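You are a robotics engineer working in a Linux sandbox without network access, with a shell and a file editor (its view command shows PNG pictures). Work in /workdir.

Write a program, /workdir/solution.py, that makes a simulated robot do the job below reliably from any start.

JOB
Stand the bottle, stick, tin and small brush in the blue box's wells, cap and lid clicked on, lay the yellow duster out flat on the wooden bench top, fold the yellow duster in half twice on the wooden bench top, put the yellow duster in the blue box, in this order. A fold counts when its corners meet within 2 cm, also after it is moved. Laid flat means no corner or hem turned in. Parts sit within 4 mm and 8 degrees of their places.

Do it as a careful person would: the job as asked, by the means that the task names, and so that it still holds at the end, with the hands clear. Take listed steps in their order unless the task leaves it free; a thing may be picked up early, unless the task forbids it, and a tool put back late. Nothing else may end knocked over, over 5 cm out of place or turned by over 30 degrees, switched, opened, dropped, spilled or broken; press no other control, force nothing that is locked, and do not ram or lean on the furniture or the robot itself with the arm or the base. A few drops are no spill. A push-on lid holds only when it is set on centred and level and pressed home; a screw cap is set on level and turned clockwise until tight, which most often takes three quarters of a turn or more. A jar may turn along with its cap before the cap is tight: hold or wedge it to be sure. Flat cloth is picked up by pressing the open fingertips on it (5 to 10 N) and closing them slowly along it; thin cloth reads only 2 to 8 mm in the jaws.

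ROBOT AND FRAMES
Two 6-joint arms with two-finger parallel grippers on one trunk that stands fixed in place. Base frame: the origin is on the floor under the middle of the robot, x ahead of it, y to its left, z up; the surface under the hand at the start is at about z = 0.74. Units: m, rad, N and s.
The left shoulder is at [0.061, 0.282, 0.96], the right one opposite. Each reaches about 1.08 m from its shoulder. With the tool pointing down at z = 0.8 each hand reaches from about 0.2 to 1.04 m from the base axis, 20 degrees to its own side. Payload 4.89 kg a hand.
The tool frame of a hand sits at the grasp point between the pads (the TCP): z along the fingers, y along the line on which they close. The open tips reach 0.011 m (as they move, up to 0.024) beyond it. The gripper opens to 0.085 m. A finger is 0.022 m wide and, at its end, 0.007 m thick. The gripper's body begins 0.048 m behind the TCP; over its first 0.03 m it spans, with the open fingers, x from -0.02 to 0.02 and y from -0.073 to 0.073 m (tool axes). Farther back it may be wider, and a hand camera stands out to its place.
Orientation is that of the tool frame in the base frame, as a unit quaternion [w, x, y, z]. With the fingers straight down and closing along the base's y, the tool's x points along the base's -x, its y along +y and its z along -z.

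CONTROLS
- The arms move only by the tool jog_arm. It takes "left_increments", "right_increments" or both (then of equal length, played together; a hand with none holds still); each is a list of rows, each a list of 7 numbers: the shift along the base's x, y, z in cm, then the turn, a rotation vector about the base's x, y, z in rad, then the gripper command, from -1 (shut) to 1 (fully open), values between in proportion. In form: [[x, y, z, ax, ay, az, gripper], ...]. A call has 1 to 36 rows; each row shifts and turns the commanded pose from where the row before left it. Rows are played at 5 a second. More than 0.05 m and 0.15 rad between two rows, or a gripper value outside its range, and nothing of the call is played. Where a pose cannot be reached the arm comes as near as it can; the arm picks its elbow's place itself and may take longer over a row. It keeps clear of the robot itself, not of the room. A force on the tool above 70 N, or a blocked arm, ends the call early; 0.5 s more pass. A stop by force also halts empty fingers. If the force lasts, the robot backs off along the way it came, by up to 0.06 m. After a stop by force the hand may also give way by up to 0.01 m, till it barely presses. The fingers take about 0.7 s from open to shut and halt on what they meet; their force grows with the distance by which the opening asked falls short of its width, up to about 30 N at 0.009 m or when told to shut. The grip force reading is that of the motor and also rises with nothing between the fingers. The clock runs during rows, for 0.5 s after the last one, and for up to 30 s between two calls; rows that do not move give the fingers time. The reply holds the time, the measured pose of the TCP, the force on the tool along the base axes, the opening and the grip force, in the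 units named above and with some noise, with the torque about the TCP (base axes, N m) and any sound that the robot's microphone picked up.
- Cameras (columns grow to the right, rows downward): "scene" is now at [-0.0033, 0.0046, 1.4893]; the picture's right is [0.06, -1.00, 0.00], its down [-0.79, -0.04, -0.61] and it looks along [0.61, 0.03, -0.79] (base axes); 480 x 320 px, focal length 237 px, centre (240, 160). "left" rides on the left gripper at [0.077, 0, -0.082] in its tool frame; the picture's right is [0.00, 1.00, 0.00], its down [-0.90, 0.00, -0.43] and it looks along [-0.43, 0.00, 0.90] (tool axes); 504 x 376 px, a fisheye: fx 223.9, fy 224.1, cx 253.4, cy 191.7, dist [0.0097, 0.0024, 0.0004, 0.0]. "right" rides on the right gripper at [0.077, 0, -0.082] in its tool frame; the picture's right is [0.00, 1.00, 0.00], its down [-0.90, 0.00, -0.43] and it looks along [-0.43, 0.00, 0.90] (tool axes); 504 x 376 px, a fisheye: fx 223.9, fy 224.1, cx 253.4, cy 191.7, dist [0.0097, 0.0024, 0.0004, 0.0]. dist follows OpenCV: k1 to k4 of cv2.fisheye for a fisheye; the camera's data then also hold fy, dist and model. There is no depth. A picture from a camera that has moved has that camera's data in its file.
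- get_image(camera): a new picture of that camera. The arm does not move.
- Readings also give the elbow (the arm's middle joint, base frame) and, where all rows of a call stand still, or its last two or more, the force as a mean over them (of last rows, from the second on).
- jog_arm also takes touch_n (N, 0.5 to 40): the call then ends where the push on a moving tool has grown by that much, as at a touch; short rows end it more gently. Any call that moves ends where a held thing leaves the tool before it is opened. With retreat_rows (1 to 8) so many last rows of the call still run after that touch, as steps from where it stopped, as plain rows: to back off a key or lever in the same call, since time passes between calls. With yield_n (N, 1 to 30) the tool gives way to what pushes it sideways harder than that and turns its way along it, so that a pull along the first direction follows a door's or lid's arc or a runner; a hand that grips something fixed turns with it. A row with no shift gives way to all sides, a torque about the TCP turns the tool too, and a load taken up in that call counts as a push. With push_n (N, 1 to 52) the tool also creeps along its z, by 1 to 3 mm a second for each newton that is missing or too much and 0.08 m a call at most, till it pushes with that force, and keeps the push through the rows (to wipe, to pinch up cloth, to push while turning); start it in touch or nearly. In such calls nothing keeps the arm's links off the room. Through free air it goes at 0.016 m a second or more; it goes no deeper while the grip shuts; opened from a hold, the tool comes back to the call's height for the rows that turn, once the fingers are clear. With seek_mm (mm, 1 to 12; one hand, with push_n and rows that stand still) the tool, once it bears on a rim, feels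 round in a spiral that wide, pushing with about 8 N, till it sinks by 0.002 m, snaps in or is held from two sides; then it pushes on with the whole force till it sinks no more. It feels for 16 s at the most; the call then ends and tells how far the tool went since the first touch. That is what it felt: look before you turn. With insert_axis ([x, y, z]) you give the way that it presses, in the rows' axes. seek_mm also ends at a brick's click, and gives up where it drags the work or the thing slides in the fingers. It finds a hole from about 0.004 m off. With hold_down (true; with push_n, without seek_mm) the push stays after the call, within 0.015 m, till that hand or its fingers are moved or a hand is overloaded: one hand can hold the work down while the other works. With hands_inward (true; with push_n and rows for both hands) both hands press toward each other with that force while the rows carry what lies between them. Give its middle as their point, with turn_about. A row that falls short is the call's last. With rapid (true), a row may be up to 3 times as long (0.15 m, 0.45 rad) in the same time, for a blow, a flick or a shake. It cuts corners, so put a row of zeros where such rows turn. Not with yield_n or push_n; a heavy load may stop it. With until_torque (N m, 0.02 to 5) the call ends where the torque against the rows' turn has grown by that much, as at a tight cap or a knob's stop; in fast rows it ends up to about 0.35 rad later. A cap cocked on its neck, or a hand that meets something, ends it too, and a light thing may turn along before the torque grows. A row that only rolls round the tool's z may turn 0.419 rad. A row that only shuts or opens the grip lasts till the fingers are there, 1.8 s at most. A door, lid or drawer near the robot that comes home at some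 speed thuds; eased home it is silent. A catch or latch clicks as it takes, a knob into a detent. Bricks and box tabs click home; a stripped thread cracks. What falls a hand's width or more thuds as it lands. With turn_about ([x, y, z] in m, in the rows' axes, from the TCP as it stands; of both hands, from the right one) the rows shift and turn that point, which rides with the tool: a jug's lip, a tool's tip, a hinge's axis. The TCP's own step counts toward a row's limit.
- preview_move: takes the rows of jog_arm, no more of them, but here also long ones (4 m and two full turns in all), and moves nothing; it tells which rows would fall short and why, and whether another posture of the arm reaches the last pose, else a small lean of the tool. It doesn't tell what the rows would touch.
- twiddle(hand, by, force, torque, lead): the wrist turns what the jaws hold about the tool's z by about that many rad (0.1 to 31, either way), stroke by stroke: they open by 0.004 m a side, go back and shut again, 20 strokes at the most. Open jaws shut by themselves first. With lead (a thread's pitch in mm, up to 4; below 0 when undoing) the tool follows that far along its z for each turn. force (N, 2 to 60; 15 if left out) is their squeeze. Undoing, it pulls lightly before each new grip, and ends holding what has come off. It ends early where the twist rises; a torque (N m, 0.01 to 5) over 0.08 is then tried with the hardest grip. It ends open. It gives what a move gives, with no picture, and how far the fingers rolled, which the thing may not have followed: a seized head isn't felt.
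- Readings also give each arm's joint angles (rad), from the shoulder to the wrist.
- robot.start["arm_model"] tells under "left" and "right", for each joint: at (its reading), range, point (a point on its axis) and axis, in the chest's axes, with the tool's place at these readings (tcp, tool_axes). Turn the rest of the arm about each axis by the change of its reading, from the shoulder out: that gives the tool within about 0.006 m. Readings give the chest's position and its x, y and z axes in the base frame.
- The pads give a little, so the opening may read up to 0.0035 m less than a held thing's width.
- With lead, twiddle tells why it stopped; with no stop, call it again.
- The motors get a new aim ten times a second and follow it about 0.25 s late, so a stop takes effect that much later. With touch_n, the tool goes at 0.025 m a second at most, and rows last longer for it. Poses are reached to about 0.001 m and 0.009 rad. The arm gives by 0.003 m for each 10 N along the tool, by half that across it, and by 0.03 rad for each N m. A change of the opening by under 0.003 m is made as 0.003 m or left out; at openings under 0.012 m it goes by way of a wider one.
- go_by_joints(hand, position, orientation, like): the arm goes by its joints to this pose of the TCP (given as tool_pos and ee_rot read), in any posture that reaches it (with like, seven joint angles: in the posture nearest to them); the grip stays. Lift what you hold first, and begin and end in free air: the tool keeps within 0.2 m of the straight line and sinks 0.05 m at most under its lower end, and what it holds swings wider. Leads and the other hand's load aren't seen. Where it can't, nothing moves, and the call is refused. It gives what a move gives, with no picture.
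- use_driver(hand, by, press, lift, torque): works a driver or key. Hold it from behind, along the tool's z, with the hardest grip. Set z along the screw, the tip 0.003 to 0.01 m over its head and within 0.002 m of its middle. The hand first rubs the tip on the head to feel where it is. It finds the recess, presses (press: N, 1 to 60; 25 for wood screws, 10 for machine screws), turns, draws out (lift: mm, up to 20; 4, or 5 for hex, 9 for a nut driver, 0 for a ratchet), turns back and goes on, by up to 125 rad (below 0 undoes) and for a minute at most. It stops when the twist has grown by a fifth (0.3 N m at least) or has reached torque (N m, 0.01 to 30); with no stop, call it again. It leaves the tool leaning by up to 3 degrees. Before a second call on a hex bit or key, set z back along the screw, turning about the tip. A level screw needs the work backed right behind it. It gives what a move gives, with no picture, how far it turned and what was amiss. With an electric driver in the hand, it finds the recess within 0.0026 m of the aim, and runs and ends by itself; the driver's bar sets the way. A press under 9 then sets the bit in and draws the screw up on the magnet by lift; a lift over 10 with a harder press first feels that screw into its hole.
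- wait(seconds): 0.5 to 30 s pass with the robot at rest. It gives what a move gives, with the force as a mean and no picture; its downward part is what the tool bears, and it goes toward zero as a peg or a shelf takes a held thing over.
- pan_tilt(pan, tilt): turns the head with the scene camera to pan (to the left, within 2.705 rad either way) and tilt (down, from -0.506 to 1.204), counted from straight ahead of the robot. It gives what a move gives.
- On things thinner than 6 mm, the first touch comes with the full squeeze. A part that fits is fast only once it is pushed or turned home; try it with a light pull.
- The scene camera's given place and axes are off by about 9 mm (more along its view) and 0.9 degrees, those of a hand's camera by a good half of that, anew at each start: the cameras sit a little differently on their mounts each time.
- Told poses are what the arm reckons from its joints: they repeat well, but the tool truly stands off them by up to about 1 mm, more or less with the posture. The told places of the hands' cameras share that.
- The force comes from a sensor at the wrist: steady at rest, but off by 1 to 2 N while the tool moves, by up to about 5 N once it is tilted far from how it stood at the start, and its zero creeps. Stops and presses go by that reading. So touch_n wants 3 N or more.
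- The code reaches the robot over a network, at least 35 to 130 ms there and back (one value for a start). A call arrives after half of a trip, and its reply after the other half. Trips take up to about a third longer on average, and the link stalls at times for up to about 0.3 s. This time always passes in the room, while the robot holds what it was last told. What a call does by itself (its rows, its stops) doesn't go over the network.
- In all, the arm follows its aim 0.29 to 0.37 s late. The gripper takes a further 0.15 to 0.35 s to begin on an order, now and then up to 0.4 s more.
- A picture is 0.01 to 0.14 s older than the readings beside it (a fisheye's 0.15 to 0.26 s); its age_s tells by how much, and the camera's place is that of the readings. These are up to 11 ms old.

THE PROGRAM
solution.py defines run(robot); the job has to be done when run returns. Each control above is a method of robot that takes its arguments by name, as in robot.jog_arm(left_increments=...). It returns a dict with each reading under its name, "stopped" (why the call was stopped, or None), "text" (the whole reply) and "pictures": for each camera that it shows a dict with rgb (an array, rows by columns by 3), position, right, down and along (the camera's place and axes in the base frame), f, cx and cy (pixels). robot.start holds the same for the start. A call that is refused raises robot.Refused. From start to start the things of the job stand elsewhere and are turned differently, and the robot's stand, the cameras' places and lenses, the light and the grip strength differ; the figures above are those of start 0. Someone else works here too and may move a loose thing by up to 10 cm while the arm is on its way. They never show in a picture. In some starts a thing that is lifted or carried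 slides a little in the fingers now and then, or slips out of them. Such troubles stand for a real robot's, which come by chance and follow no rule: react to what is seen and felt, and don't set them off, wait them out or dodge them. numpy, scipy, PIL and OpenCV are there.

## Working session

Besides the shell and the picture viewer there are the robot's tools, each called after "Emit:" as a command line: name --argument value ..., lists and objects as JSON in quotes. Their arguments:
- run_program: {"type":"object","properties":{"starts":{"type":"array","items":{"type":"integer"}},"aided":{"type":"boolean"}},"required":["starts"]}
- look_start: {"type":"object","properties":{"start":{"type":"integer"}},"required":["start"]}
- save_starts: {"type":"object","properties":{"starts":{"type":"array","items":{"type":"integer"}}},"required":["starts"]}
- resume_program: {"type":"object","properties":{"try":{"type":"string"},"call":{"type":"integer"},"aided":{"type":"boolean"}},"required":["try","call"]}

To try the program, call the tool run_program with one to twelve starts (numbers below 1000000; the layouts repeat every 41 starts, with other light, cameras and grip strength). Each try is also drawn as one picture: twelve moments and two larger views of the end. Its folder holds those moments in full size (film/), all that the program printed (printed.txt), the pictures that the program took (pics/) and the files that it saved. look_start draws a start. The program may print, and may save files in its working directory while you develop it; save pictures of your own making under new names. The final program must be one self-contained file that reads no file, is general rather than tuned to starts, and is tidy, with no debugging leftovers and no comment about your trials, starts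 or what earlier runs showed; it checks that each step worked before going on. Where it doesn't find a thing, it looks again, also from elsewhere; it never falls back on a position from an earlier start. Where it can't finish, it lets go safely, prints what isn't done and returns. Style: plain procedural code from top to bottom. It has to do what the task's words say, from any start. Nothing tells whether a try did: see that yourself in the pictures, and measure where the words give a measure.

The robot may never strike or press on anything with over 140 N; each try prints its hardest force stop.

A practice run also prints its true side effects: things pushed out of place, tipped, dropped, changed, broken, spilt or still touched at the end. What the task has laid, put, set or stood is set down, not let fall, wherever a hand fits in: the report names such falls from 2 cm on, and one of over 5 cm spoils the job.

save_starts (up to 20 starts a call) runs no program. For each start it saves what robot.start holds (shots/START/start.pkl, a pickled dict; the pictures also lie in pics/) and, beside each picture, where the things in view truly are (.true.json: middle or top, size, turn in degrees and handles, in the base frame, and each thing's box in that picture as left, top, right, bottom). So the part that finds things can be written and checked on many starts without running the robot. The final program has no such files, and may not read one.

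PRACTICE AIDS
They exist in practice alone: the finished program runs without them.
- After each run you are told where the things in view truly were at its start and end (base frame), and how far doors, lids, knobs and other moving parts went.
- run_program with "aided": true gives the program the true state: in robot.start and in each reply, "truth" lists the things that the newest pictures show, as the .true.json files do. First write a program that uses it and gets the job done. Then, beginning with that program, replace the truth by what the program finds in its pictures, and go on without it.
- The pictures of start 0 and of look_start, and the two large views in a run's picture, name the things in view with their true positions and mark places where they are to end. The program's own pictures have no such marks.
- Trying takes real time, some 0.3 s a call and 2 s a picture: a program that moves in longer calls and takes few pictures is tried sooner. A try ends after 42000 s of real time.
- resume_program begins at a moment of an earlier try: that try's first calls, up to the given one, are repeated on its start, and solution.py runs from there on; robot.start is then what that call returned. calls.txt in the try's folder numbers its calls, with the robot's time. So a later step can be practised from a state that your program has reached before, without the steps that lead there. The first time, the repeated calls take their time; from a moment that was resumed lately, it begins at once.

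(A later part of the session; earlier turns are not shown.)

```bash
cd /workdir/dev; cat p6_cloth.py p7_flat.py
```

```text
# ---------------------------------------------------------------- handling the duster

def holds_cloth(hand):
    return opening(hand) > 0.0005


def level_pose(hand, points, yaw, width):
    """The pose nearest to upright at this yaw that has both open fingertips on the first point, and serves for the others."""
    options = [(2 * abs(tilt) + abs(turn) + flip / 3, yaw + turn + flip, tilt) for flip in (0.0, math.pi)
               for turn in np.arange(-3, 4) * 0.4 for tilt in np.arange(-14, 15) * 0.05]
    for _, yaw, tilt in sorted(options):
        lean = tilt * heading(yaw)[:2]
        back = 0.011 * abs(math.sin(tilt)) * UP - attitude(yaw, lean).apply([0, 0, tip_length(width)])
        if all(can_reach(hand, point + back + z * UP, yaw, lean) for point in points for z in (0.0, 0.07)):
            return points[0] + back, yaw, lean
    raise Trouble("the %s hand cannot reach the duster" % hand)


def come_down(hand, position, yaw, lean):
    """Bring the hand over a pose and lower it till it touches."""
    approach(hand, position + 0.06 * UP, yaw, lean)
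    travel({hand: [(position + 0.022 * UP, yaw, lean)]}, 0.02)
    play({hand: [[0, 0, -0.4, 0, 0, 0, st.grip[hand]]] * 8}, touch_n=4)


def pinch(hand, point, yaw, width, inward=np.zeros(3)):
    """Press the open fingertips on the cloth and close them along it; tells whether they hold cloth.

    The finger on the inward side, if one is given, stays where it is.
    """
    st.grip[hand] = grip_command(width)
    position, yaw, lean = level_pose(hand, [at_height(point, TABLE)], yaw, width)
    come_down(hand, position, yaw, lean)
    widths = [*np.linspace(width, 0.014, round((width - 0.014) / 0.006) + 1), 0.0]
    closing = heading(yaw + math.pi / 2)
    drift = 50 * np.sign(inward @ closing) * closing
    rows = [[*(drift * (a - b)), 0, 0, 0, grip_command(b)] for a, b in zip(widths, widths[1:])]
    play({hand: still_rows(hand, 3) + rows + [[0.0] * 6 + [-1.0]] * 4}, push_n=7)
    return holds_cloth(hand)


def pull_duster_from(place):
    """Draw the duster a few centimetres away from a part that it covers."""
    cloth = np.c_[st.patches["duster"][0], np.full(len(st.patches["duster"][0]), TABLE)]
    near = cloth[np.linalg.norm(cloth - place, axis=1) < 0.1]
    if len(near):
        away = heading(bearing(near.mean(0) - place))
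        yaw = bearing(away) - math.pi / 2
        hand = min(HANDS, key=lambda hand: flat_distance(shoulder(hand), place))
        park(HANDS[hand == "left"])
        if pinch(hand, place + 0.06 * away, yaw + math.pi * (abs(wrap(yaw - arm_heading(hand, place))) > 1.6), 0.04):
            shift(hand, 0.02 * UP + 0.045 * away, 0.012)
            shift(hand, 0.015 * (away - UP), 0.012)
        set_jaws([hand], 0.04)
        shift(hand, 0.08 * UP, 0.02)


# ---------------------------------------------------------------- seeing the duster

def is_duster(view, points):
    tint = sample(view.tint, project(view, points), np.nan)
    return (tint[..., 1] > 0.27) & (tint[..., 0] > -0.2)


def largest_outline(points, marked):
    """The outline, as u and v on the bench, of the largest patch of marked points in a millimetre grid."""
    mask = cv2.morphologyEx(np.uint8(marked), cv2.MORPH_OPEN, np.ones((3, 3)))
    mask = cv2.morphologyEx(mask, cv2.MORPH_CLOSE, cv2.getStructuringElement(cv2.MORPH_ELLIPSE, (15, 15)))
    outline = max(cv2.findContours(mask, cv2.RETR_EXTERNAL, cv2.CHAIN_APPROX_NONE)[0], key=cv2.contourArea, default=None)
    if outline is None or cv2.contourArea(outline) < 600:
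        raise Trouble("the duster is not to be seen")
    return bench_uv(points[outline[:, 0, 1], outline[:, 0, 0]])


def duster_outline(view):
    points = grid_points(on_bench(0.25, BENCH_WIDTH / 2, TABLE + 0.003), st.bench_yaw, 0.35, BENCH_WIDTH / 2, 0.001)
    return largest_outline(points, is_duster(view, points))


def see_duster(hand, place, height=0.36, yaw=0.0):
    """Look down on this place of the bench; returns the duster's outline."""
    return duster_outline(look_at(hand, on_bench(*place), height, st.bench_yaw + yaw))


def find_duster():
    """The duster's outline, wherever on the work place it lies."""
    for place in ((0.18, LANE), (0.3, 0.3), (0.15, 0.25)):
        try:
            outline = see_duster("left", place)
        except Trouble:
            continue
        middle = (outline.min(0) + outline.max(0)) / 2
        return outline if flat_distance(middle, place) < 0.12 else see_duster("left", middle)
    raise Trouble("the duster is not to be seen")


def plane_axes(yaw):
    return np.array([heading(yaw)[:2], heading(yaw + math.pi / 2)[:2]])


def sharpest_tip(outline):
    """The point of the outline's hull, clear of the box and the bench's end, with the least cloth round about it."""
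    disc = np.concatenate([rim(radius, 0.0, 36)[0][:, :2] for radius in (0.025, 0.04)])
    border, cylinders = np.float32(outline[::4]), posts()
    tips = [tip for tip in cv2.convexHull(border)[:, 0]
            if tip[0] > 0.02 and clearance(np.array([[*on_bench(*tip), 0.035]]), cylinders) > 0]
    return min(tips, default=None,
               key=lambda tip: sum(cv2.pointPolygonTest(border, tuple(spot), False) > 0 for spot in tip + disc))


def outline_corner(points):
    """Where the two edges meet, for an outline that has its corner at about the origin and its inside below zero."""
    nearest = points[np.argmin(np.linalg.norm(points, axis=1))]
    edges = [points[(points[:, k] > points[:, 1 - k]) & (np.abs(points[:, 1 - k] + 0.024) < 0.015), k] for k in (0, 1)]
    if min(len(edge) for edge in edges) < 10:
        return nearest
    corner = np.array([np.median(edge) for edge in edges])
    return corner if flat_distance(corner, nearest) < 0.012 else nearest


def shape_of(outline):
    """The rectangle that fits the outline, the outline's near and far corners on each hand's side, and the worst gap."""
    middle, _, angle = cv2.minAreaRect(np.float32(outline))
    yaw = wrap(math.radians(angle), math.pi / 2)

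    def misfit(numbers):
        return np.max(np.abs((outline - numbers[:2]) @ plane_axes(numbers[2]).T) - numbers[3:], 1)

    guess = [*middle, yaw, *np.abs((outline - middle) @ plane_axes(yaw).T).max(0)]
    numbers = least_squares(misfit, guess, loss="soft_l1", f_scale=0.001).x
    middle, axes, half = numbers[:2], plane_axes(numbers[2]), numbers[3:]
    corners, gaps = [], [np.abs(misfit(numbers)).max()]
    for signs in np.array([[-1, 1], [-1, -1], [1, 1], [1, -1]]):
        points = (outline - middle) @ axes.T * signs - half
        corners.append(middle + (outline_corner(points) + half) * signs @ axes)
        gaps.append(np.linalg.norm(points, axis=1).min())
    return SimpleNamespace(middle=middle, yaw=numbers[2], sides=2 * half, gap=max(gaps), area=cv2.contourArea(np.float32(outline)),
                           near=dict(zip(HANDS, corners[:2])), far=dict(zip(HANDS, corners[2:])))


# ---------------------------------------------------------------- laying the duster out

def bench_lean(lean):
    return lean @ plane_axes(st.bench_yaw)


def tip_pose(hand, place, height, yaw, lean=NO_LEAN):
    """The pose with the shut fingertips at this height over a place; place, yaw and lean count from the bench."""
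    tip, yaw, lean = on_bench(*place, TABLE + height), st.bench_yaw + yaw, bench_lean(lean)
    _, _, lean = pose(hand, tip - attitude(yaw, lean).apply([0, 0, tip_length(0.0)]), yaw, lean)
    return tip - attitude(yaw, lean).apply([0, 0, tip_length(0.0)]), yaw, lean


def tip_place(hand):
    return bench_uv(tool_position(hand) + tool_rotation(hand).apply([0, 0, tip_length(0.0)]))


def span_held():
    return flat_distance(tip_place("left"), tip_place("right"))


def lead(paths, step=0.03):
    """Lead the hands through their poses, and make sure that they got there."""
    stopped = travel(paths, step)
    if stopped or any(np.linalg.norm(tool_position(hand) - paths[hand][-1][0]) > 0.012 for hand in paths):
        raise Trouble(stopped or "the hands did not get where they should")


def carry(hand, stations, step=0.03):
    """Lead one hand with the cloth through stations of (place, height, yaw)."""
    lead({hand: [tip_pose(hand, *station) for station in stations]}, step)


def carry_between(span, stations, step=0.03):
    """Lead both hands, span apart and facing each other, through stations of (middle, height, yaw of the right)."""
    lead({hand: [tip_pose(hand, middle + SIDE[hand] * span / 2 * heading(yaw)[:2], height, yaw + math.pi * (hand == "left"))
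                 for middle, height, yaw in stations] for hand in HANDS}, step)


def lift_and_stretch(middle, height, yaw):
    """Lift the duster with both hands and draw them apart till it is taut; returns a span just short of that."""
    left, right = tip_place("left"), tip_place("right")
    carry_between(max(span_held() - 0.015, 0.17),
                  [((left + right) / 2, height / 2, bearing(left - right)), (middle, height, yaw)], 0.04)
    along = 0.4 * heading(st.bench_yaw + yaw)
    play({hand: [[*(SIDE[hand] * along), 0, 0, 0, -1.0]] * 25 for hand in HANDS}, touch_n=3.5)
    return span_held() - 0.012


def lift_off(hands):
    """Raise the hands off the duster, and then draw them in a little."""
    play({hand: [[*(-inward * heading(bearing(tool_position(hand) - shoulder(hand)))[:2]), rise, 0, 0, 0, st.grip[hand]]
                 for inward, rise in ((0.0, 1.0), (0.0, 1.0), (0.9, 2.5), (0.9, 3.0))] for hand in hands})


def let_go(hands):
    set_jaws(hands, 0.05)
    play({hand: still_rows(hand, 2) for hand in hands})
    lift_off(hands)


def take_cloth(hand, place, yaw, inward=np.zeros(2)):
    """Pinch the duster at a place; after a miss, once more, wider and further inward."""
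    for wider in (0.0, 0.015):
        if pinch(hand, on_bench(*(place + 0.8 * wider * inward)), st.bench_yaw + yaw, 0.044 + wider,
                 on_bench(*inward) - on_bench(0.0, 0.0)):
            return
        let_go([hand])
    raise Trouble("the fingers did not catch the duster")


def outline_ring(outline, tip, radius):
    return outline[np.abs(np.linalg.norm(outline - tip, axis=1) - radius) < 0.003]


def take_tip(outline, tip, bite):
    """Pinch the duster with the left hand inside a tip of its outline, or in its middle if there is none."""
    if tip is None:
        take_cloth("left", outline.mean(0), 0.0)
    else:
        inward = unit(outline_ring(outline, tip, 0.04).mean(0) - tip)
        take_cloth("left", tip + bite * inward, bearing(inward))


def take_hem(hand, outline, corner, towards, distance=0.022):
    """Pinch the hem that leads from a corner towards a place, so that the ridge between the fingers runs along it."""
    along, inward = plane_axes(bearing(towards - corner))
    inward *= np.sign((outline.mean(0) - corner) @ inward)
    take_cloth(hand, corner + distance * along + 0.031 * inward, bearing(along), inward)


def trail_from_corner(outline):
    """Hang the duster from a tip and trail it over the bench top. Its tail is a corner: go on till the held tip is one too."""
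    yaw, landing = -0.72, np.array([0.38, LANE - 0.16])
    tip, first_bite = (shape_of(outline).near["left"], 0.058) if st.folded else (sharpest_tip(outline), 0.026)
    along, st.folded = heading(yaw)[:2], False
    for bite, length in ((first_bite, 0.35), (0.026, 0.33), (0.045, 0.32), (0.026, 0.31), (0.045, 0.3)):
        take_tip(outline, tip, bite)
        held, turn = tip_place("left"), tool_yaw("left") - st.bench_yaw
        carry("left", [(held, 0.27, turn), (np.maximum(held, [0.0, 0.4]), 0.31, turn), (landing, 0.42, yaw)], 0.045)
        carry("left", [(landing - way * along, height, yaw)
                       for way, height in ((0.1, 0.32), (0.22, 0.19), (0.33, 0.07), (0.4, 0.04), (0.48, 0.03))], 0.035)
        outline = see_duster("right", landing - 0.12 * along, 0.24, yaw + math.pi)
        tip = max(outline, key=lambda place: (place - landing) @ along)
        if flat_distance(tip, tip_place("left")) > length:
            return outline, tip
        let_go(["left"])
        park("right")
    raise Trouble("no corner of the duster was found")


def take_two_corners(outline):
    """Hang the duster from a corner and from a hem beside the opposite one: a neighbouring corner hangs lowest."""
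    outline, tail = trail_from_corner(outline)
    aside = plane_axes(bearing(tip_place("left") - tail))[1]
    hem = max(outline_ring(outline, tail, 0.1), key=lambda place: abs((place - tail) @ aside) - 0.2 * place[1])
    take_hem("right", outline, tail, hem, 0.1)
    across, start, yaw = heading(math.pi / 4)[:2], np.array([0.03, LANE - 0.17]), 3 * math.pi / 4
    span = lift_and_stretch(start + 0.03 * across, 0.28, yaw)
    carry_between(span, [(start + way * across, height, yaw) for way, height in
                         ((0.0, 0.25), (0.07, 0.17), (0.16, 0.08), (0.22, 0.04), (0.31, 0.03))], 0.025)
    let_go(["right"])
    outline = see_duster("right", start + 0.1 * across, 0.24, math.pi / 2)
    take_hem("right", outline, outline[np.argmin(outline @ across)], tip_place("left"))


def draw_sheet(span, stations):
    carry_between(span, [(np.array([u, LANE]), height, math.pi / 2) for u, height in stations], 0.025)


def share_behind():
    """How much of the bench top behind the hands the trailing duster covers."""
    points = grid_points(on_bench(0.22, LANE), st.bench_yaw, 0.08, 0.15, 0.005)
    return np.any([is_duster(look(hand), points) for hand in HANDS], 0).mean()


def lay_sheet():
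    """Trail the duster along the bench top by two corners; if enough of it lies there, let the hem fall open over the end."""
    span = lift_and_stretch(np.array([0.33, LANE]), 0.31, math.pi / 2)
    if not 0.17 < span < 0.31:
        raise Trouble("the hands do not hold two neighbouring corners")
    draw_sheet(span, ((0.36, 0.29), (0.31, 0.24), (0.2, 0.14), (0.1, 0.05), (0.06, 0.025)))
    if share_behind() > 0.3:
        draw_sheet(span, [(-0.02, 0.018)])
    let_go(HANDS)
    park("right")


def slide(place, yaw, by, turn=0.0):
    """Press the left hand's open fingertips on the flat duster, and shift and turn it with them."""
    st.grip["left"] = 1.0
    by = by * (1 + 0.005 / max(np.linalg.norm(by), 0.04))
    come_down("left", *level_pose("left", [on_bench(*place), on_bench(*(place + by))], st.bench_yaw + yaw, FULL_OPEN))
    count = max(2, math.ceil(np.linalg.norm(by) / 0.012), math.ceil(abs(turn) / 0.08))
    step = [*(100 * by @ plane_axes(st.bench_yaw) / count), 0, 0, 0, TURN_SLIP * turn / count, 1.0]
    play({"left": still_rows("left", 2) + [step] * count + still_rows("left", 1)}, push_n=4)
    lift_off(["left"])


def see_shape(middle, length):
    """The duster's shape, seen from no higher than its length asks."""
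    return shape_of(see_duster("left", middle, 0.09 + length))


def put_duster_down():
    """Leave the duster on the bench top, whichever hands hold it."""
    holding = [hand for hand in HANDS if st.grip[hand] == -1]
    try:
        if holding:
            play({hand: [[0, 0, 2.5, 0, 0, 0, -1.0]] * 3 for hand in holding})
        if len(holding) == 2:
            draw_sheet(np.clip(span_held(), 0.13, 0.24), ((0.08, 0.2), (0.3, 0.035)))
        elif holding:
            hand, other = holding[0], HANDS[holding[0] == "left"]
            approach(other, *(tip_pose(other, (-0.03, LANE + 0.15), 0.3, 0.0) if other == "left" else (PARK[other], 0.0)))
            carry(hand, [((u, LANE - 0.08), height, tool_yaw(hand) - st.bench_yaw) for u, height in ((0.1, 0.22), (0.3, 0.035))])
    except Trouble as trouble:
        print("duster:", trouble)
    set_jaws(HANDS, 0.05)
    for hand in HANDS:
        if tool_position(hand)[2] < TABLE + 0.12:
            shift(hand, 0.1 * UP, 0.025)
    park("right")


def lay_out():
    """Lay the duster out flat; returns its shape."""
    park("right")
    for attempt in range(8):
        outline = find_duster()
        shape = shape_of(outline)
        if outline[:, 0].min() < 0.003 and shape.area > 0.035:
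            far = (shape.far["left"] + shape.far["right"]) / 2
            turn = np.clip(math.pi / 2 - bearing(shape.far["left"] - shape.far["right"]), -0.3, 0.3)
            slide(far - [0.045, 0.0], 0.0, [max(DUSTER + 0.022, far[0] + 0.02), LANE] - far, turn)
            outline = find_duster()
            shape = shape_of(outline)
        if min(shape.sides) > DUSTER - 0.012 and shape.gap < 0.012 + 0.001 * attempt:
            return shape
        ends = max([(shape.near["left"], shape.near["right"]), (shape.near["right"], shape.far["right"])],
                   key=lambda ends: flat_distance(*ends))
        if flat_distance(*ends) > 0.25 and shape.area > 0.055 and attempt != 4:
            take_hem("left", outline, *ends)
            take_hem("right", outline, *ends[::-1])
        else:
            take_two_corners(outline)
        lay_sheet()
    raise Trouble("the duster does not lie flat")
```

```bash
cd /workdir/dev; cat p8_fold.py p9_run.py; for f in dbg.py dbg_cloth.py dbg_var.py dbg_v.py dbg_close.py dbg_top.py dbg_parts.py; do echo "#### $f"; cat $f; done
```

```text
# ---------------------------------------------------------------- folding the duster and putting it away

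def pull(shape, near, lane):
    """Draw the duster, by the edge that leads, till it lies square in the lane with its near edge at this u."""
    length, along = shape.sides[0], heading(shape.yaw)[:2]
    way = math.copysign(length / 2 - 0.05, near + length / 2 - shape.middle[0])
    place = shape.middle + way * along
    slide(place, 0.0, [near + length / 2 + way, lane] - place, -shape.yaw)


def hang_over_end(shape, lane):
    """Slide the duster till its near edge hangs a little over the bench's end; returns its shape, as if it lay flat."""
    length = shape.sides[0]
    for _ in range(4):
        pull(shape, -OVERHANG, lane)
        shape = see_shape((length / 2, lane), max(shape.sides))
        drooping = np.array([max(0.0, length - shape.sides[0] - 0.003), 0.0])
        shape.middle, shape.sides = shape.middle - drooping / 2, shape.sides + drooping
        shape.near = {hand: shape.near[hand] - drooping for hand in HANDS}
        if all(abs(shape.near[hand][0] + OVERHANG) < 0.0075 for hand in HANDS):
            break
    return shape


def edge_attitude(hand, tilt, turn=0.0):
    """Yaw and lean of a hand that holds the near edge, its fingers tilted about that edge away from the bench's end."""
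    hanging = attitude(-SIDE[hand] * math.pi / 2, np.array([0.0, SPLAY[hand]]))
    return yaw_and_lean(Rotation.from_euler("yz", [-min(tilt, MOST_TILT[hand]), turn]) * hanging)


def edge_paths(places, stations, turn=0.0):
    """Paths for the hands that hold the near edge, through stations of (way beyond their places, height, tilt)."""
    return {hand: [tip_pose(hand, places[hand] + way * heading(turn)[:2], height, *edge_attitude(hand, tilt, turn))
                   for way, height, tilt in stations] for hand in HANDS}


def scoop_pose(hand, place, height, width):
    """The pose in which the lower finger's tip is at this height over a place."""
    yaw, lean = edge_attitude(hand, MOST_TILT[hand])
    yaw, lean = st.bench_yaw + yaw, bench_lean(lean)
    _, y, z = attitude(yaw, lean).as_matrix().T
    return on_bench(*place, TABLE + height) + width / 2 * y * np.sign(y[2]) - tip_length(width) * z, yaw, lean


def clamp_edge(shape):
    """Scoop the overhanging edge up and take it flat between the jaws, near its ends."""
    width, across = 0.06, {hand: shape.near[hand][1] - SIDE[hand] * INSET for hand in HANDS}
    for hand in HANDS:
        st.grip[hand] = grip_command(width)
    lead(edge_paths({hand: np.array([0.0, across[hand] + 0.04 * SIDE[hand]]) for hand in HANDS}, [(-0.02, 0.17, 0.35)]), 0.045)
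    for way, step in ((((-0.03, 0.04), (-0.028, -0.028), (-0.012, -0.028)), 0.025), (SCOOP, 0.008)):
        lead({hand: [scoop_pose(hand, (u, across[hand]), height, width) for u, height in way] for hand in HANDS}, step)
    rows = {}
    for hand in HANDS:
        widths = [width, 0.048, 0.036, 0.025, 0.014, 0.0]
        way = [tool_position(hand)] + [scoop_pose(hand, (SCOOP[-1][0], across[hand]), SCOOP[-1][1], w)[0] for w in widths[1:]]
        rows[hand] = [[*(100 * (b - a)), 0, 0, 0, grip_command(w)] for a, b, w in zip(way, way[1:], widths[1:])]
        rows[hand] += [[0.0] * 6 + [-1.0]] * 4
    play(rows)
    if not all(holds_cloth(hand) for hand in HANDS):
        raise Trouble("the jaws did not catch the duster's edge")


def slip_off(yaw, way, rise):
    """Open the jaws a little, and draw the fingers back and up from the edge that they held."""
    set_jaws(HANDS, 0.016)
    back = [*(-20 * way * heading(yaw)[:2]), 20 * rise, 0, 0, 0, grip_command(0.016)]
    play({hand: still_rows(hand, 2) + [back] * 5 for hand in HANDS})
    lift_off(HANDS)
    park("right")


def see_corner(hand, near):
    """Where the hand's camera shows the corner of the duster that lies under its fingers."""
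    view, outward = look(hand), np.array([-1, SIDE[hand]])
    points = grid_points(on_bench(*near, TABLE + 0.003), st.bench_yaw, 0.06, 0.06, 0.001)
    yellowness = sample(view.tint, project(view, points), np.nan)[..., 1]
    outline = largest_outline(points, yellowness > max(0.27, 0.45 * np.nanpercentile(yellowness, 90))) * outward
    tip = outline[np.argmax(outline.sum(1))]
    return np.percentile(outline[np.linalg.norm(outline - tip, axis=1) < 0.03], 90, axis=0) * outward


def check_folded(shape, length, width):
    if np.any(shape.sides > [length + 0.011, width + 0.014]) or min(shape.sides) < DUSTER / 2 - 0.012 or shape.gap > 0.017:
        raise Trouble("the corners of the folded duster do not meet")
    return shape


def drape(shape, starts):
    """Trail the held duster up over the bench's end and turn back over it; returns the corners of its free edge."""
    for stations in (DRAPE, DRAPE_AGAIN, DRAPE_AGAIN):
        lead(edge_paths(starts, stations), 0.022)
        corners = {hand: see_corner(hand, (0.035, shape.near[hand][1])) for hand in HANDS}
        skew, pleat = corners["left"] - corners["right"] - shape.near["left"] + shape.near["right"]
        if abs(skew) < 0.02 and abs(pleat) < 0.014:
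            break
    return corners


def fold(shape, lane, layers):
    """Fold the duster in half, by laying its near edge on the free one; returns its new shape."""
    shape = hang_over_end(shape, lane)
    clamp_edge(shape)
    st.folded, starts = True, {hand: tip_place(hand) for hand in HANDS}
    corners = drape(shape, starts)
    for way, height in ((0.016, 0.024), (0.0, 0.015)):
        if not way:
            corners = {hand: see_corner(hand, corners[hand]) for hand in HANDS}
        moves = {hand: corners[hand] - shape.near[hand] + LANDING[layers - 1][hand] for hand in HANDS}
        aside = np.mean([moves[hand][1] for hand in (HANDS if layers == 1 else ["left"])])
        lead(edge_paths({hand: starts[hand] + [moves[hand][0], aside] for hand in HANDS}, [(way, height, 0.7)]), 0.006)
    slip_off(st.bench_yaw, 0.03, 0.004)
    width = DUSTER / layers
    return check_folded(see_shape((0.035 + DUSTER / 4, lane), 0.8 * width), DUSTER / 2, width)


def quarter_turn(shape, lane):
    """Turn the folded duster so that its right edge is the near one; returns its new shape."""
    middle = np.array([DUSTER / 2 + 0.025, lane])
    pull(shape, middle[0] - shape.sides[0] / 2, lane)
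    slide(middle, 0.0, np.zeros(2), -math.pi / 2)
    return see_shape(middle, DUSTER)


def put_in_box(shape, lane):
    """Carry the folded duster by its open edge, and trail it into the box."""
    locate_box([look_at("left", st.box, 0.26, st.bench_yaw)])
    clamp_edge(hang_over_end(shape, lane))
    lifted = edge_paths({hand: tip_place(hand) for hand in HANDS}, ((0.01, 0.04, 0.9), (0.06, 0.12, 0.5), (0.1, 0.2, 0.3)))
    laid = edge_paths({hand: bench_uv(in_box(0.0, SIDE[hand] * span_held() / 2, 0.0)) for hand in HANDS},
                      INTO_BOX, st.box_yaw - st.bench_yaw)
    lead({hand: lifted[hand] + laid[hand] for hand in HANDS}, 0.02)
    slip_off(st.box_yaw, 0.02, 0.01)
    middle = bench_uv(in_box(-0.039, 0.0, 0.0))
    if flat_distance(check_folded(see_shape(middle, DUSTER / 2), DUSTER / 2 + 0.003, DUSTER / 2).middle, middle) > 0.032:
        raise Trouble("the duster does not lie within the box")


def pack_duster():
    st.patches.pop("duster", None)
    lane = LANE - 0.04
    for _ in range(10):
        try:
            shape = fold(lay_out(), LANE, 1)
            shape = fold(quarter_turn(shape, lane), lane, 2)
            put_in_box(shape, lane)
            return
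        except Trouble as trouble:
            print("duster:", trouble)
            put_duster_down()
    raise Trouble("the duster is not folded and in the box")


# ---------------------------------------------------------------- the job

def begin(robot):
    st.robot, st.heard, st.done, st.rounds, st.folded = robot, [], [], 0, False
    st.grip, st.load = {hand: 1.0 for hand in HANDS}, {hand: None for hand in HANDS}
    st.not_upright, st.not_toppled = {name: [] for name in PARTS}, {name: [] for name in PARTS}
    st.mounts, st.places, st.patches = {hand: [] for hand in HANDS}, {}, {}
    keep(robot.start)


def clear_away(hand):
    """Set down what the hand still holds, right where it is, and take the hand out of the way."""
    if st.grip[hand] == -1 and opening(hand) > 0.0005:
        play({hand: [[0, 0, -0.4, 0, 0, 0, -1.0]] * 100}, touch_n=5)
        set_jaws([hand], opening(hand) + 0.02)
        shift(hand, 0.1 * UP, 0.02)
    st.load[hand] = None
    travel({hand: [(at_height(tool_position(hand), max(tool_position(hand)[2], 0.95)), *yaw_and_lean(tool_rotation(hand))),
                   (PARK[hand], 0.0, NO_LEAN)]})


def run(robot):
    begin(robot)
    try:
        first_look()
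        for name in PARTS:
            pack_part(name)
        pack_duster()
    except Trouble as trouble:
        print("Stopped, because", trouble)
        print("Not in the box:", ", ".join([name for name in PARTS if name not in st.done] + ["folded duster"]))
    for hand in HANDS:
        try:
            clear_away(hand)
        except Trouble as trouble:
            print("The %s hand is not clear:" % hand, trouble)
#### dbg.py


# ---- development wrapper (never part of the final program)
import pickle as _pk, time as _tm
_LOG=[]; _T={}; _F=open('say.txt','w')
_print=print
def print(*a,**k):
    _print(*a,**k)
    if not k: _print(*a,file=_F,flush=True)
class _Spy:
    def __init__(s,r): s.r=r; s.start=r.start; s.Refused=r.Refused; s.n=0; s.note(r.start)
    def note(s,r):
        for t in r.get('truth') or []: _T[t['name']]=t
    def __getattr__(s,k):
        f=getattr(s.r,k)
        def g(**kw):
            r=f(**kw); s.note(r); s.n+=1
            if k=='get_image':
                h=kw['camera']; import inspect
                e=dict(call=s.n,tag='/'.join(x.function for x in inspect.stack(0)[1:5] if x.function not in('look','run','_run','<module>')),hand=h,pic=r['pictures'][h],truth=dict(_T),fresh=[t['name'] for t in r.get('truth') or []],
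                       st=_pk.loads(_pk.dumps({k:v for k,v in vars(st).items() if k not in('robot','reply')})))
                if h in HANDS: e.update(pos=tool_position(h),rot=tool_rotation(h).as_matrix(),opening=opening(h))
                _LOG.append(e)
            elif k!='preview_move':
                if r.get('stopped') and 'changed by as much' not in r['stopped']: print('  [%d] STOP'%s.n,r['stopped'][:90])
                if 'out of reach' in r['text']: print('  [%d] SHORT'%s.n,r['text'][r['text'].index('out of reach')-11:][:170].replace(', approached as far as the arm can','').replace('\n',' '))
                for l in r['text'].splitlines():
                    if l.startswith('heard') and 'snap' not in l: print('  [%d]'%s.n,l)
            return r
        return g
def say(*a): print('[%d %.0fs p%d]'%(st.robot.n,st.reply['time_s'],len(_LOG)-1),*[np.round(x,4).tolist() if isinstance(x,(np.ndarray,float)) else x for x in a],file=_F,flush=True)
def trace(name,show=lambda a,r:()):
    f=globals()[name]
    def g(*a,**k):
        r=f(*a,**k); say(name,*show(a,r)); return r
    globals()[name]=g
_TN={'bottle':'cleaner bottle','stick':'filler stick','tin':'wax tin','brush':'seam brush','cap':'bottle cap','lid':'tin lid'}
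def _err(n,p): return (1000*(np.array(p)-_T[_TN[n]]['centre'])[:2]).round(1) if _TN[n] in _T else None
_run=run
def run(robot):
    try: _run(_Spy(robot))
    finally: _pk.dump(_LOG,open('log.pkl','wb'))
#### dbg_cloth.py
def _mm(p): return ' '.join('%.0f'%(1000*x) for x in p)
def _C(): return np.array([[*bench_uv(np.array(c)),c[2]-TABLE] for c in _T['yellow duster']['own_corners']])
def _cs(tag='',cam='scene'):
    for c in ([cam] if isinstance(cam,str) else cam or []): st.robot.get_image(camera=c)
    d=_T.get('yellow duster')
    if d: say(tag,' | '.join(_mm(c) for c in _C()),'open',d['lies_open'])
def _tips(): return 'tips '+' / '.join(_mm([*tip_place(h),(tool_position(h)+tool_rotation(h).apply([0,0,0.0236]))[2]-TABLE])+' op %.1f F %s'%(1000*opening(h),np.round(st.reply[h+'_ft_force']).astype(int).tolist()) for h in HANDS)
def after(name,cam='scene',show=lambda a,r:''):
    f=globals()[name]
    def g(*a,**k):
        r=f(*a,**k); _cs('%s %s'%(name,show(a,r)),cam); return r
    globals()[name]=g
def before(name,cam='scene',show=lambda a:''):
    f=globals()[name]
    def g(*a,**k):
        _cs('pre-%s %s'%(name,show(a)),cam); return f(*a,**k)
    globals()[name]=g
after('see_duster',None)
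trace('shape_of',lambda a,r:('sides',_mm(r.sides),'yaw %.1f'%math.degrees(r.yaw),'gap %.0f'%(1000*r.gap),'near',*[_mm(r.near[h])+',' for h in HANDS],'far',*[_mm(r.far[h])+',' for h in HANDS]))
trace('pinch',lambda a,r:(a[0],_mm(bench_uv(a[1])),round(a[2]-st.bench_yaw,2),'op',opening(a[0])))
after('lift_and_stretch','scene',lambda a,r:'%.3f'%r)
after('clamp_edge','left',lambda a,r:_tips())
before('slip_off','left',lambda a:_tips())
trace('share_behind',lambda a,r:(r,))
trace('hang_over_end',lambda a,r:('near',*[_mm(r.near[h])+',' for h in HANDS]))
after('see_corner',None,lambda a,r:a[0]+' '+_mm(r))
def _spread():
    C=_C(); return round(1000*max(np.linalg.norm(a-b) for a in C for b in C))
_ck=check_folded
def check_folded(shape,length,width):
    C=_C(); d=np.sort([np.linalg.norm(C[i]-C[j]) for i in range(4) for j in range(i)])
    print('F1 pairs %s'%_mm(d[:2]) if width>0.2 else '%s spread %s'%('BOX' if C[:,1].max()<0.3 else 'F2',_mm(d[-1:])),'seen',_mm([*shape.sides,shape.gap]))
    return _ck(shape,length,width)
#### dbg_var.py

_STARTS={(0.6, 0.29, 1.0, 0.55, -0.25, 0.98): 0, (0.57, 0.18, 1.07, 0.67, -0.4, 1.0): 1, (0.52, 0.2, 1.01, 0.54, -0.15, 1.04): 2, (0.6, 0.26, 0.99, 0.58, -0.31, 1.04): 3, (0.51, 0.22, 1.05, 0.58, -0.34, 1.06): 4, (0.54, 0.13, 1.06, 0.54, -0.29, 1.04): 5, (0.66, 0.26, 1.04, 0.69, -0.39, 1.02): 6, (0.52, 0.2, 1.04, 0.64, -0.22, 1.04): 7, (0.53, 0.17, 1.0, 0.52, -0.2, 1.06): 8, (0.53, 0.18, 1.06, 0.63, -0.21, 1.03): 9, (0.67, 0.33, 1.0, 0.54, -0.14, 1.05): 10, (0.53, 0.19, 1.08, 0.64, -0.26, 1.01): 11, (0.62, 0.16, 1.08, 0.55, -0.3, 1.01): 12, (0.61, 0.23, 1.04, 0.67, -0.36, 1.04): 13, (0.58, 0.15, 1.01, 0.59, -0.28, 0.99): 14, (0.65, 0.23, 1.05, 0.57, -0.28, 1.05): 15, (0.51, 0.23, 1.03, 0.67, -0.32, 1.01): 16, (0.56, 0.27, 1.07, 0.54, -0.15, 1.04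): 17, (0.64, 0.21, 1.05, 0.55, -0.32, 1.05): 18, (0.58, 0.25, 1.08, 0.6, -0.2, 0.99): 19, (0.6, 0.16, 1.04, 0.6, -0.27, 1.04): 20, (0.51, 0.22, 1.06, 0.68, -0.23, 1.01): 21, (0.57, 0.25, 1.07, 0.66, -0.34, 1.01): 22, (0.67, 0.36, 1.03, 0.7, -0.26, 1.02): 23, (0.65, 0.25, 1.02, 0.71, -0.35, 1.03): 24, (0.48, 0.41, 1.06, 0.67, -0.19, 1.03): 25, (0.64, 0.23, 1.06, 0.5, -0.26, 1.06): 26, (0.58, 0.25, 1.05, 0.6, -0.22, 1.03): 27, (0.56, 0.25, 1.07, 0.51, -0.22, 1.07): 28, (0.63, 0.28, 0.98, 0.67, -0.25, 1.05): 29, (0.61, 0.22, 1.0, 0.63, -0.27, 1.03): 30, (0.61, 0.15, 1.08, 0.52, -0.32, 1.04): 31, (0.61, 0.26, 1.09, 0.63, -0.24, 1.03): 32, (0.53, 0.19, 1.06, 0.58, -0.19, 1.06): 33, (0.65, 0.4, 1.07, 0.55, -0.13, 1.03): 34, (0.56, 0.34, 1.04, 0.57, -0.24, 1.06): 35, (0.6, 0.24, 1.08, 0.71, -0.29, 1.01): 36, (0.71, 0.28, 1.0, 0.53, -0.19, 1.03): 37, (0.53, 0.18, 1.04, 0.54, -0.29, 0.99): 38, (0.55, 0.1, 0.98, 0.67, -0.41, 1.01): 39, (0.65, 0.27, 1.05, 0.51, -0.24, 1.08): 40, (0.53, 0.19, 0.99, 0.59, -0.3, 1.05): 41, (0.54, 0.17, 1.07, 0.62, -0.31, 1.06): 42, (0.52, 0.2, 1.08, 0.69, -0.25, 1.0): 43}
VARIANT=0; START=-1; TCAP=1e9
_run1=_run
def _run(robot):
    global START,VARIANT
    k=np.r_[robot.start['left_tool_pos'],robot.start['right_tool_pos']]
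    START=_STARTS[min(_STARTS,key=lambda x:np.abs(x-k).max())]
    VARIANT=_VAR.get(START,0); _print('start',START,'variant',VARIANT,file=_F)
    try: _run1(robot)
    except _Cap: print('time cap')
class _Cap(Exception): pass
_sd=see_duster
def see_duster(*a,**k):
    r=_sd(*a,**k)
    if st.reply['time_s']>TCAP: raise _Cap()
    return r
#### dbg_v.py
TCAP=1100; _VAR={1:'bottle tin cap',2:'stick brush cap2',3:'bottle brush2',4:'stick tin2 cap',5:'tin brush cap',9:'bottle stick cap2',10:'brush2 cap',18:'bottle tin2',20:'stick brush cap',22:'tin cap2',24:'bottle stick brush',27:'tin brush2 cap'}
#### dbg_close.py
def _close(corner,yaw,tag,up=0.0):
    st.grip["left"]=1.0
    for lean,h,ahead in ((0,0.035,0.03),(0.7,0.045,0.02)):
        p=on_bench(*(corner+ahead*heading(yaw)[:2]),TABLE+h+up); y=st.bench_yaw+yaw; l=lean*heading(y)[:2]
        if can_reach("left",p,y,l):
            approach("left",p+0.03*UP,y,l); approach("left",p,y,l); look("left"); _LOG[-1]['tag']='close %s %.1f'%(tag,lean); _LOG[-1]['corner']=corner
    shift("left",0.1*UP)
_hg=hang_over_end
def hang_over_end(shape,lane):
    shape=_hg(shape,lane)
    if shape.sides[1]<0.2:
        _close(shape.near["left"],-0.7,'near%d'%(1+(shape.sides[0]<0.2)))
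        if shape.sides[0]>0.2: _close(shape.far["left"],-1.9,'far1')
    return shape
_ck2=check_folded; _REDO=[]
def check_folded(shape,length,width):
    box=_C()[:,1].max()<0.3
    if box: _close(shape.near["left"],-0.7,'box',0.03)
    r=_ck2(shape,length,width)
    if box and VARIANT==1: _REDO.append(1); raise Trouble('forced redo at %.0f'%st.reply['time_s'])
    return r
_lo=lay_out
def lay_out():
    r=_lo()
    if _REDO: print('flat again at %.0f'%st.reply['time_s']); raise _Cap()
    return r
after('drape',None,lambda a,r:'')
#### dbg_top.py
_pp=pack_part; _tu=tip_up
def _tilt(name): st.robot.get_image(camera='scene'); return _T[_TN[name]].get('tilt')
def pack_part(name):
    V=_VAR.get(START,'').split()
    if name in V or name+'2' in V:
        if not st.rounds: survey()
        place,yaw=st.places[name]; lie=ways_to_lie(name)[0]
        try:
            ys=[yaw+math.pi/2,yaw-math.pi/2] if name=='brush' else np.random.default_rng(START).permutation(12)*0.52
            for y in ys:
                if toppled_grasp(name,lie,place,y,True): _tu(name,lie,place,y); break
            if name+'2' in V:
                l=see_toppled(survey(),name)
                if l: _tu(name,l[0],l[1],l[2]+math.pi)
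        except Trouble as t: print('dev',t); [put_down(h) for h in HANDS]
        [park(h) for h in HANDS]; print('toppled',name,_tilt(name)); st.places.pop(name,None)
    try: _pp(name)
    except Trouble as t: print('FAILED',t)
trace('see_toppled',lambda a,r:(a[1],r and (_mm([r[0].grip,r[0].width,r[0].height]),_err(a[1],r[1]),round(math.degrees(r[2]))),_T[_TN[a[1]]]['yaw'],_T[_TN[a[1]]]['tilt']))
trace('best_lie',lambda a,r:(r[0],r[1].upright,_mm([r[1].grip,r[1].width,r[1].height])))
def tip_up(name,*a):
    _tu(name,*a); print('tipped',name,_tilt(name))
def pack_duster(): pass
#### dbg_parts.py
_sv=survey
def survey():
    _sv(); b=[(n[:3],None if n not in st.places else round(float(np.linalg.norm(_err(n,st.places[n][0]))))) for n in PARTS if _TN[n] in _T]
    b=[x for x in b if x[1] is None or x[1]>6]
    if b: say('survey',b)
_ml=measure_load
def measure_load(hand,view):
    n,o,t=st.load[hand]; _ml(hand,view); m=0.; n,o2,t2=st.load[hand]
    if o2 is not o or np.linalg.norm(_err(n,load_foot(hand)))>2.5: say(n,'load moved',round(m,1),(1000*(o2-o)).round(1),'tilt',round(math.degrees(math.acos(min(1,t.apply(UP)@t2.apply(UP)))),1),'err',_err(n,load_foot(hand)),_T.get(_TN[n],{}).get('tilt'))
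_ll=lower_load
def lower_load(hand,*a):
    r=_ll(hand,*a)
    if abs(r)>0.004: say(st.load[hand][0],'short',round(1000*r,1))
    return r
```

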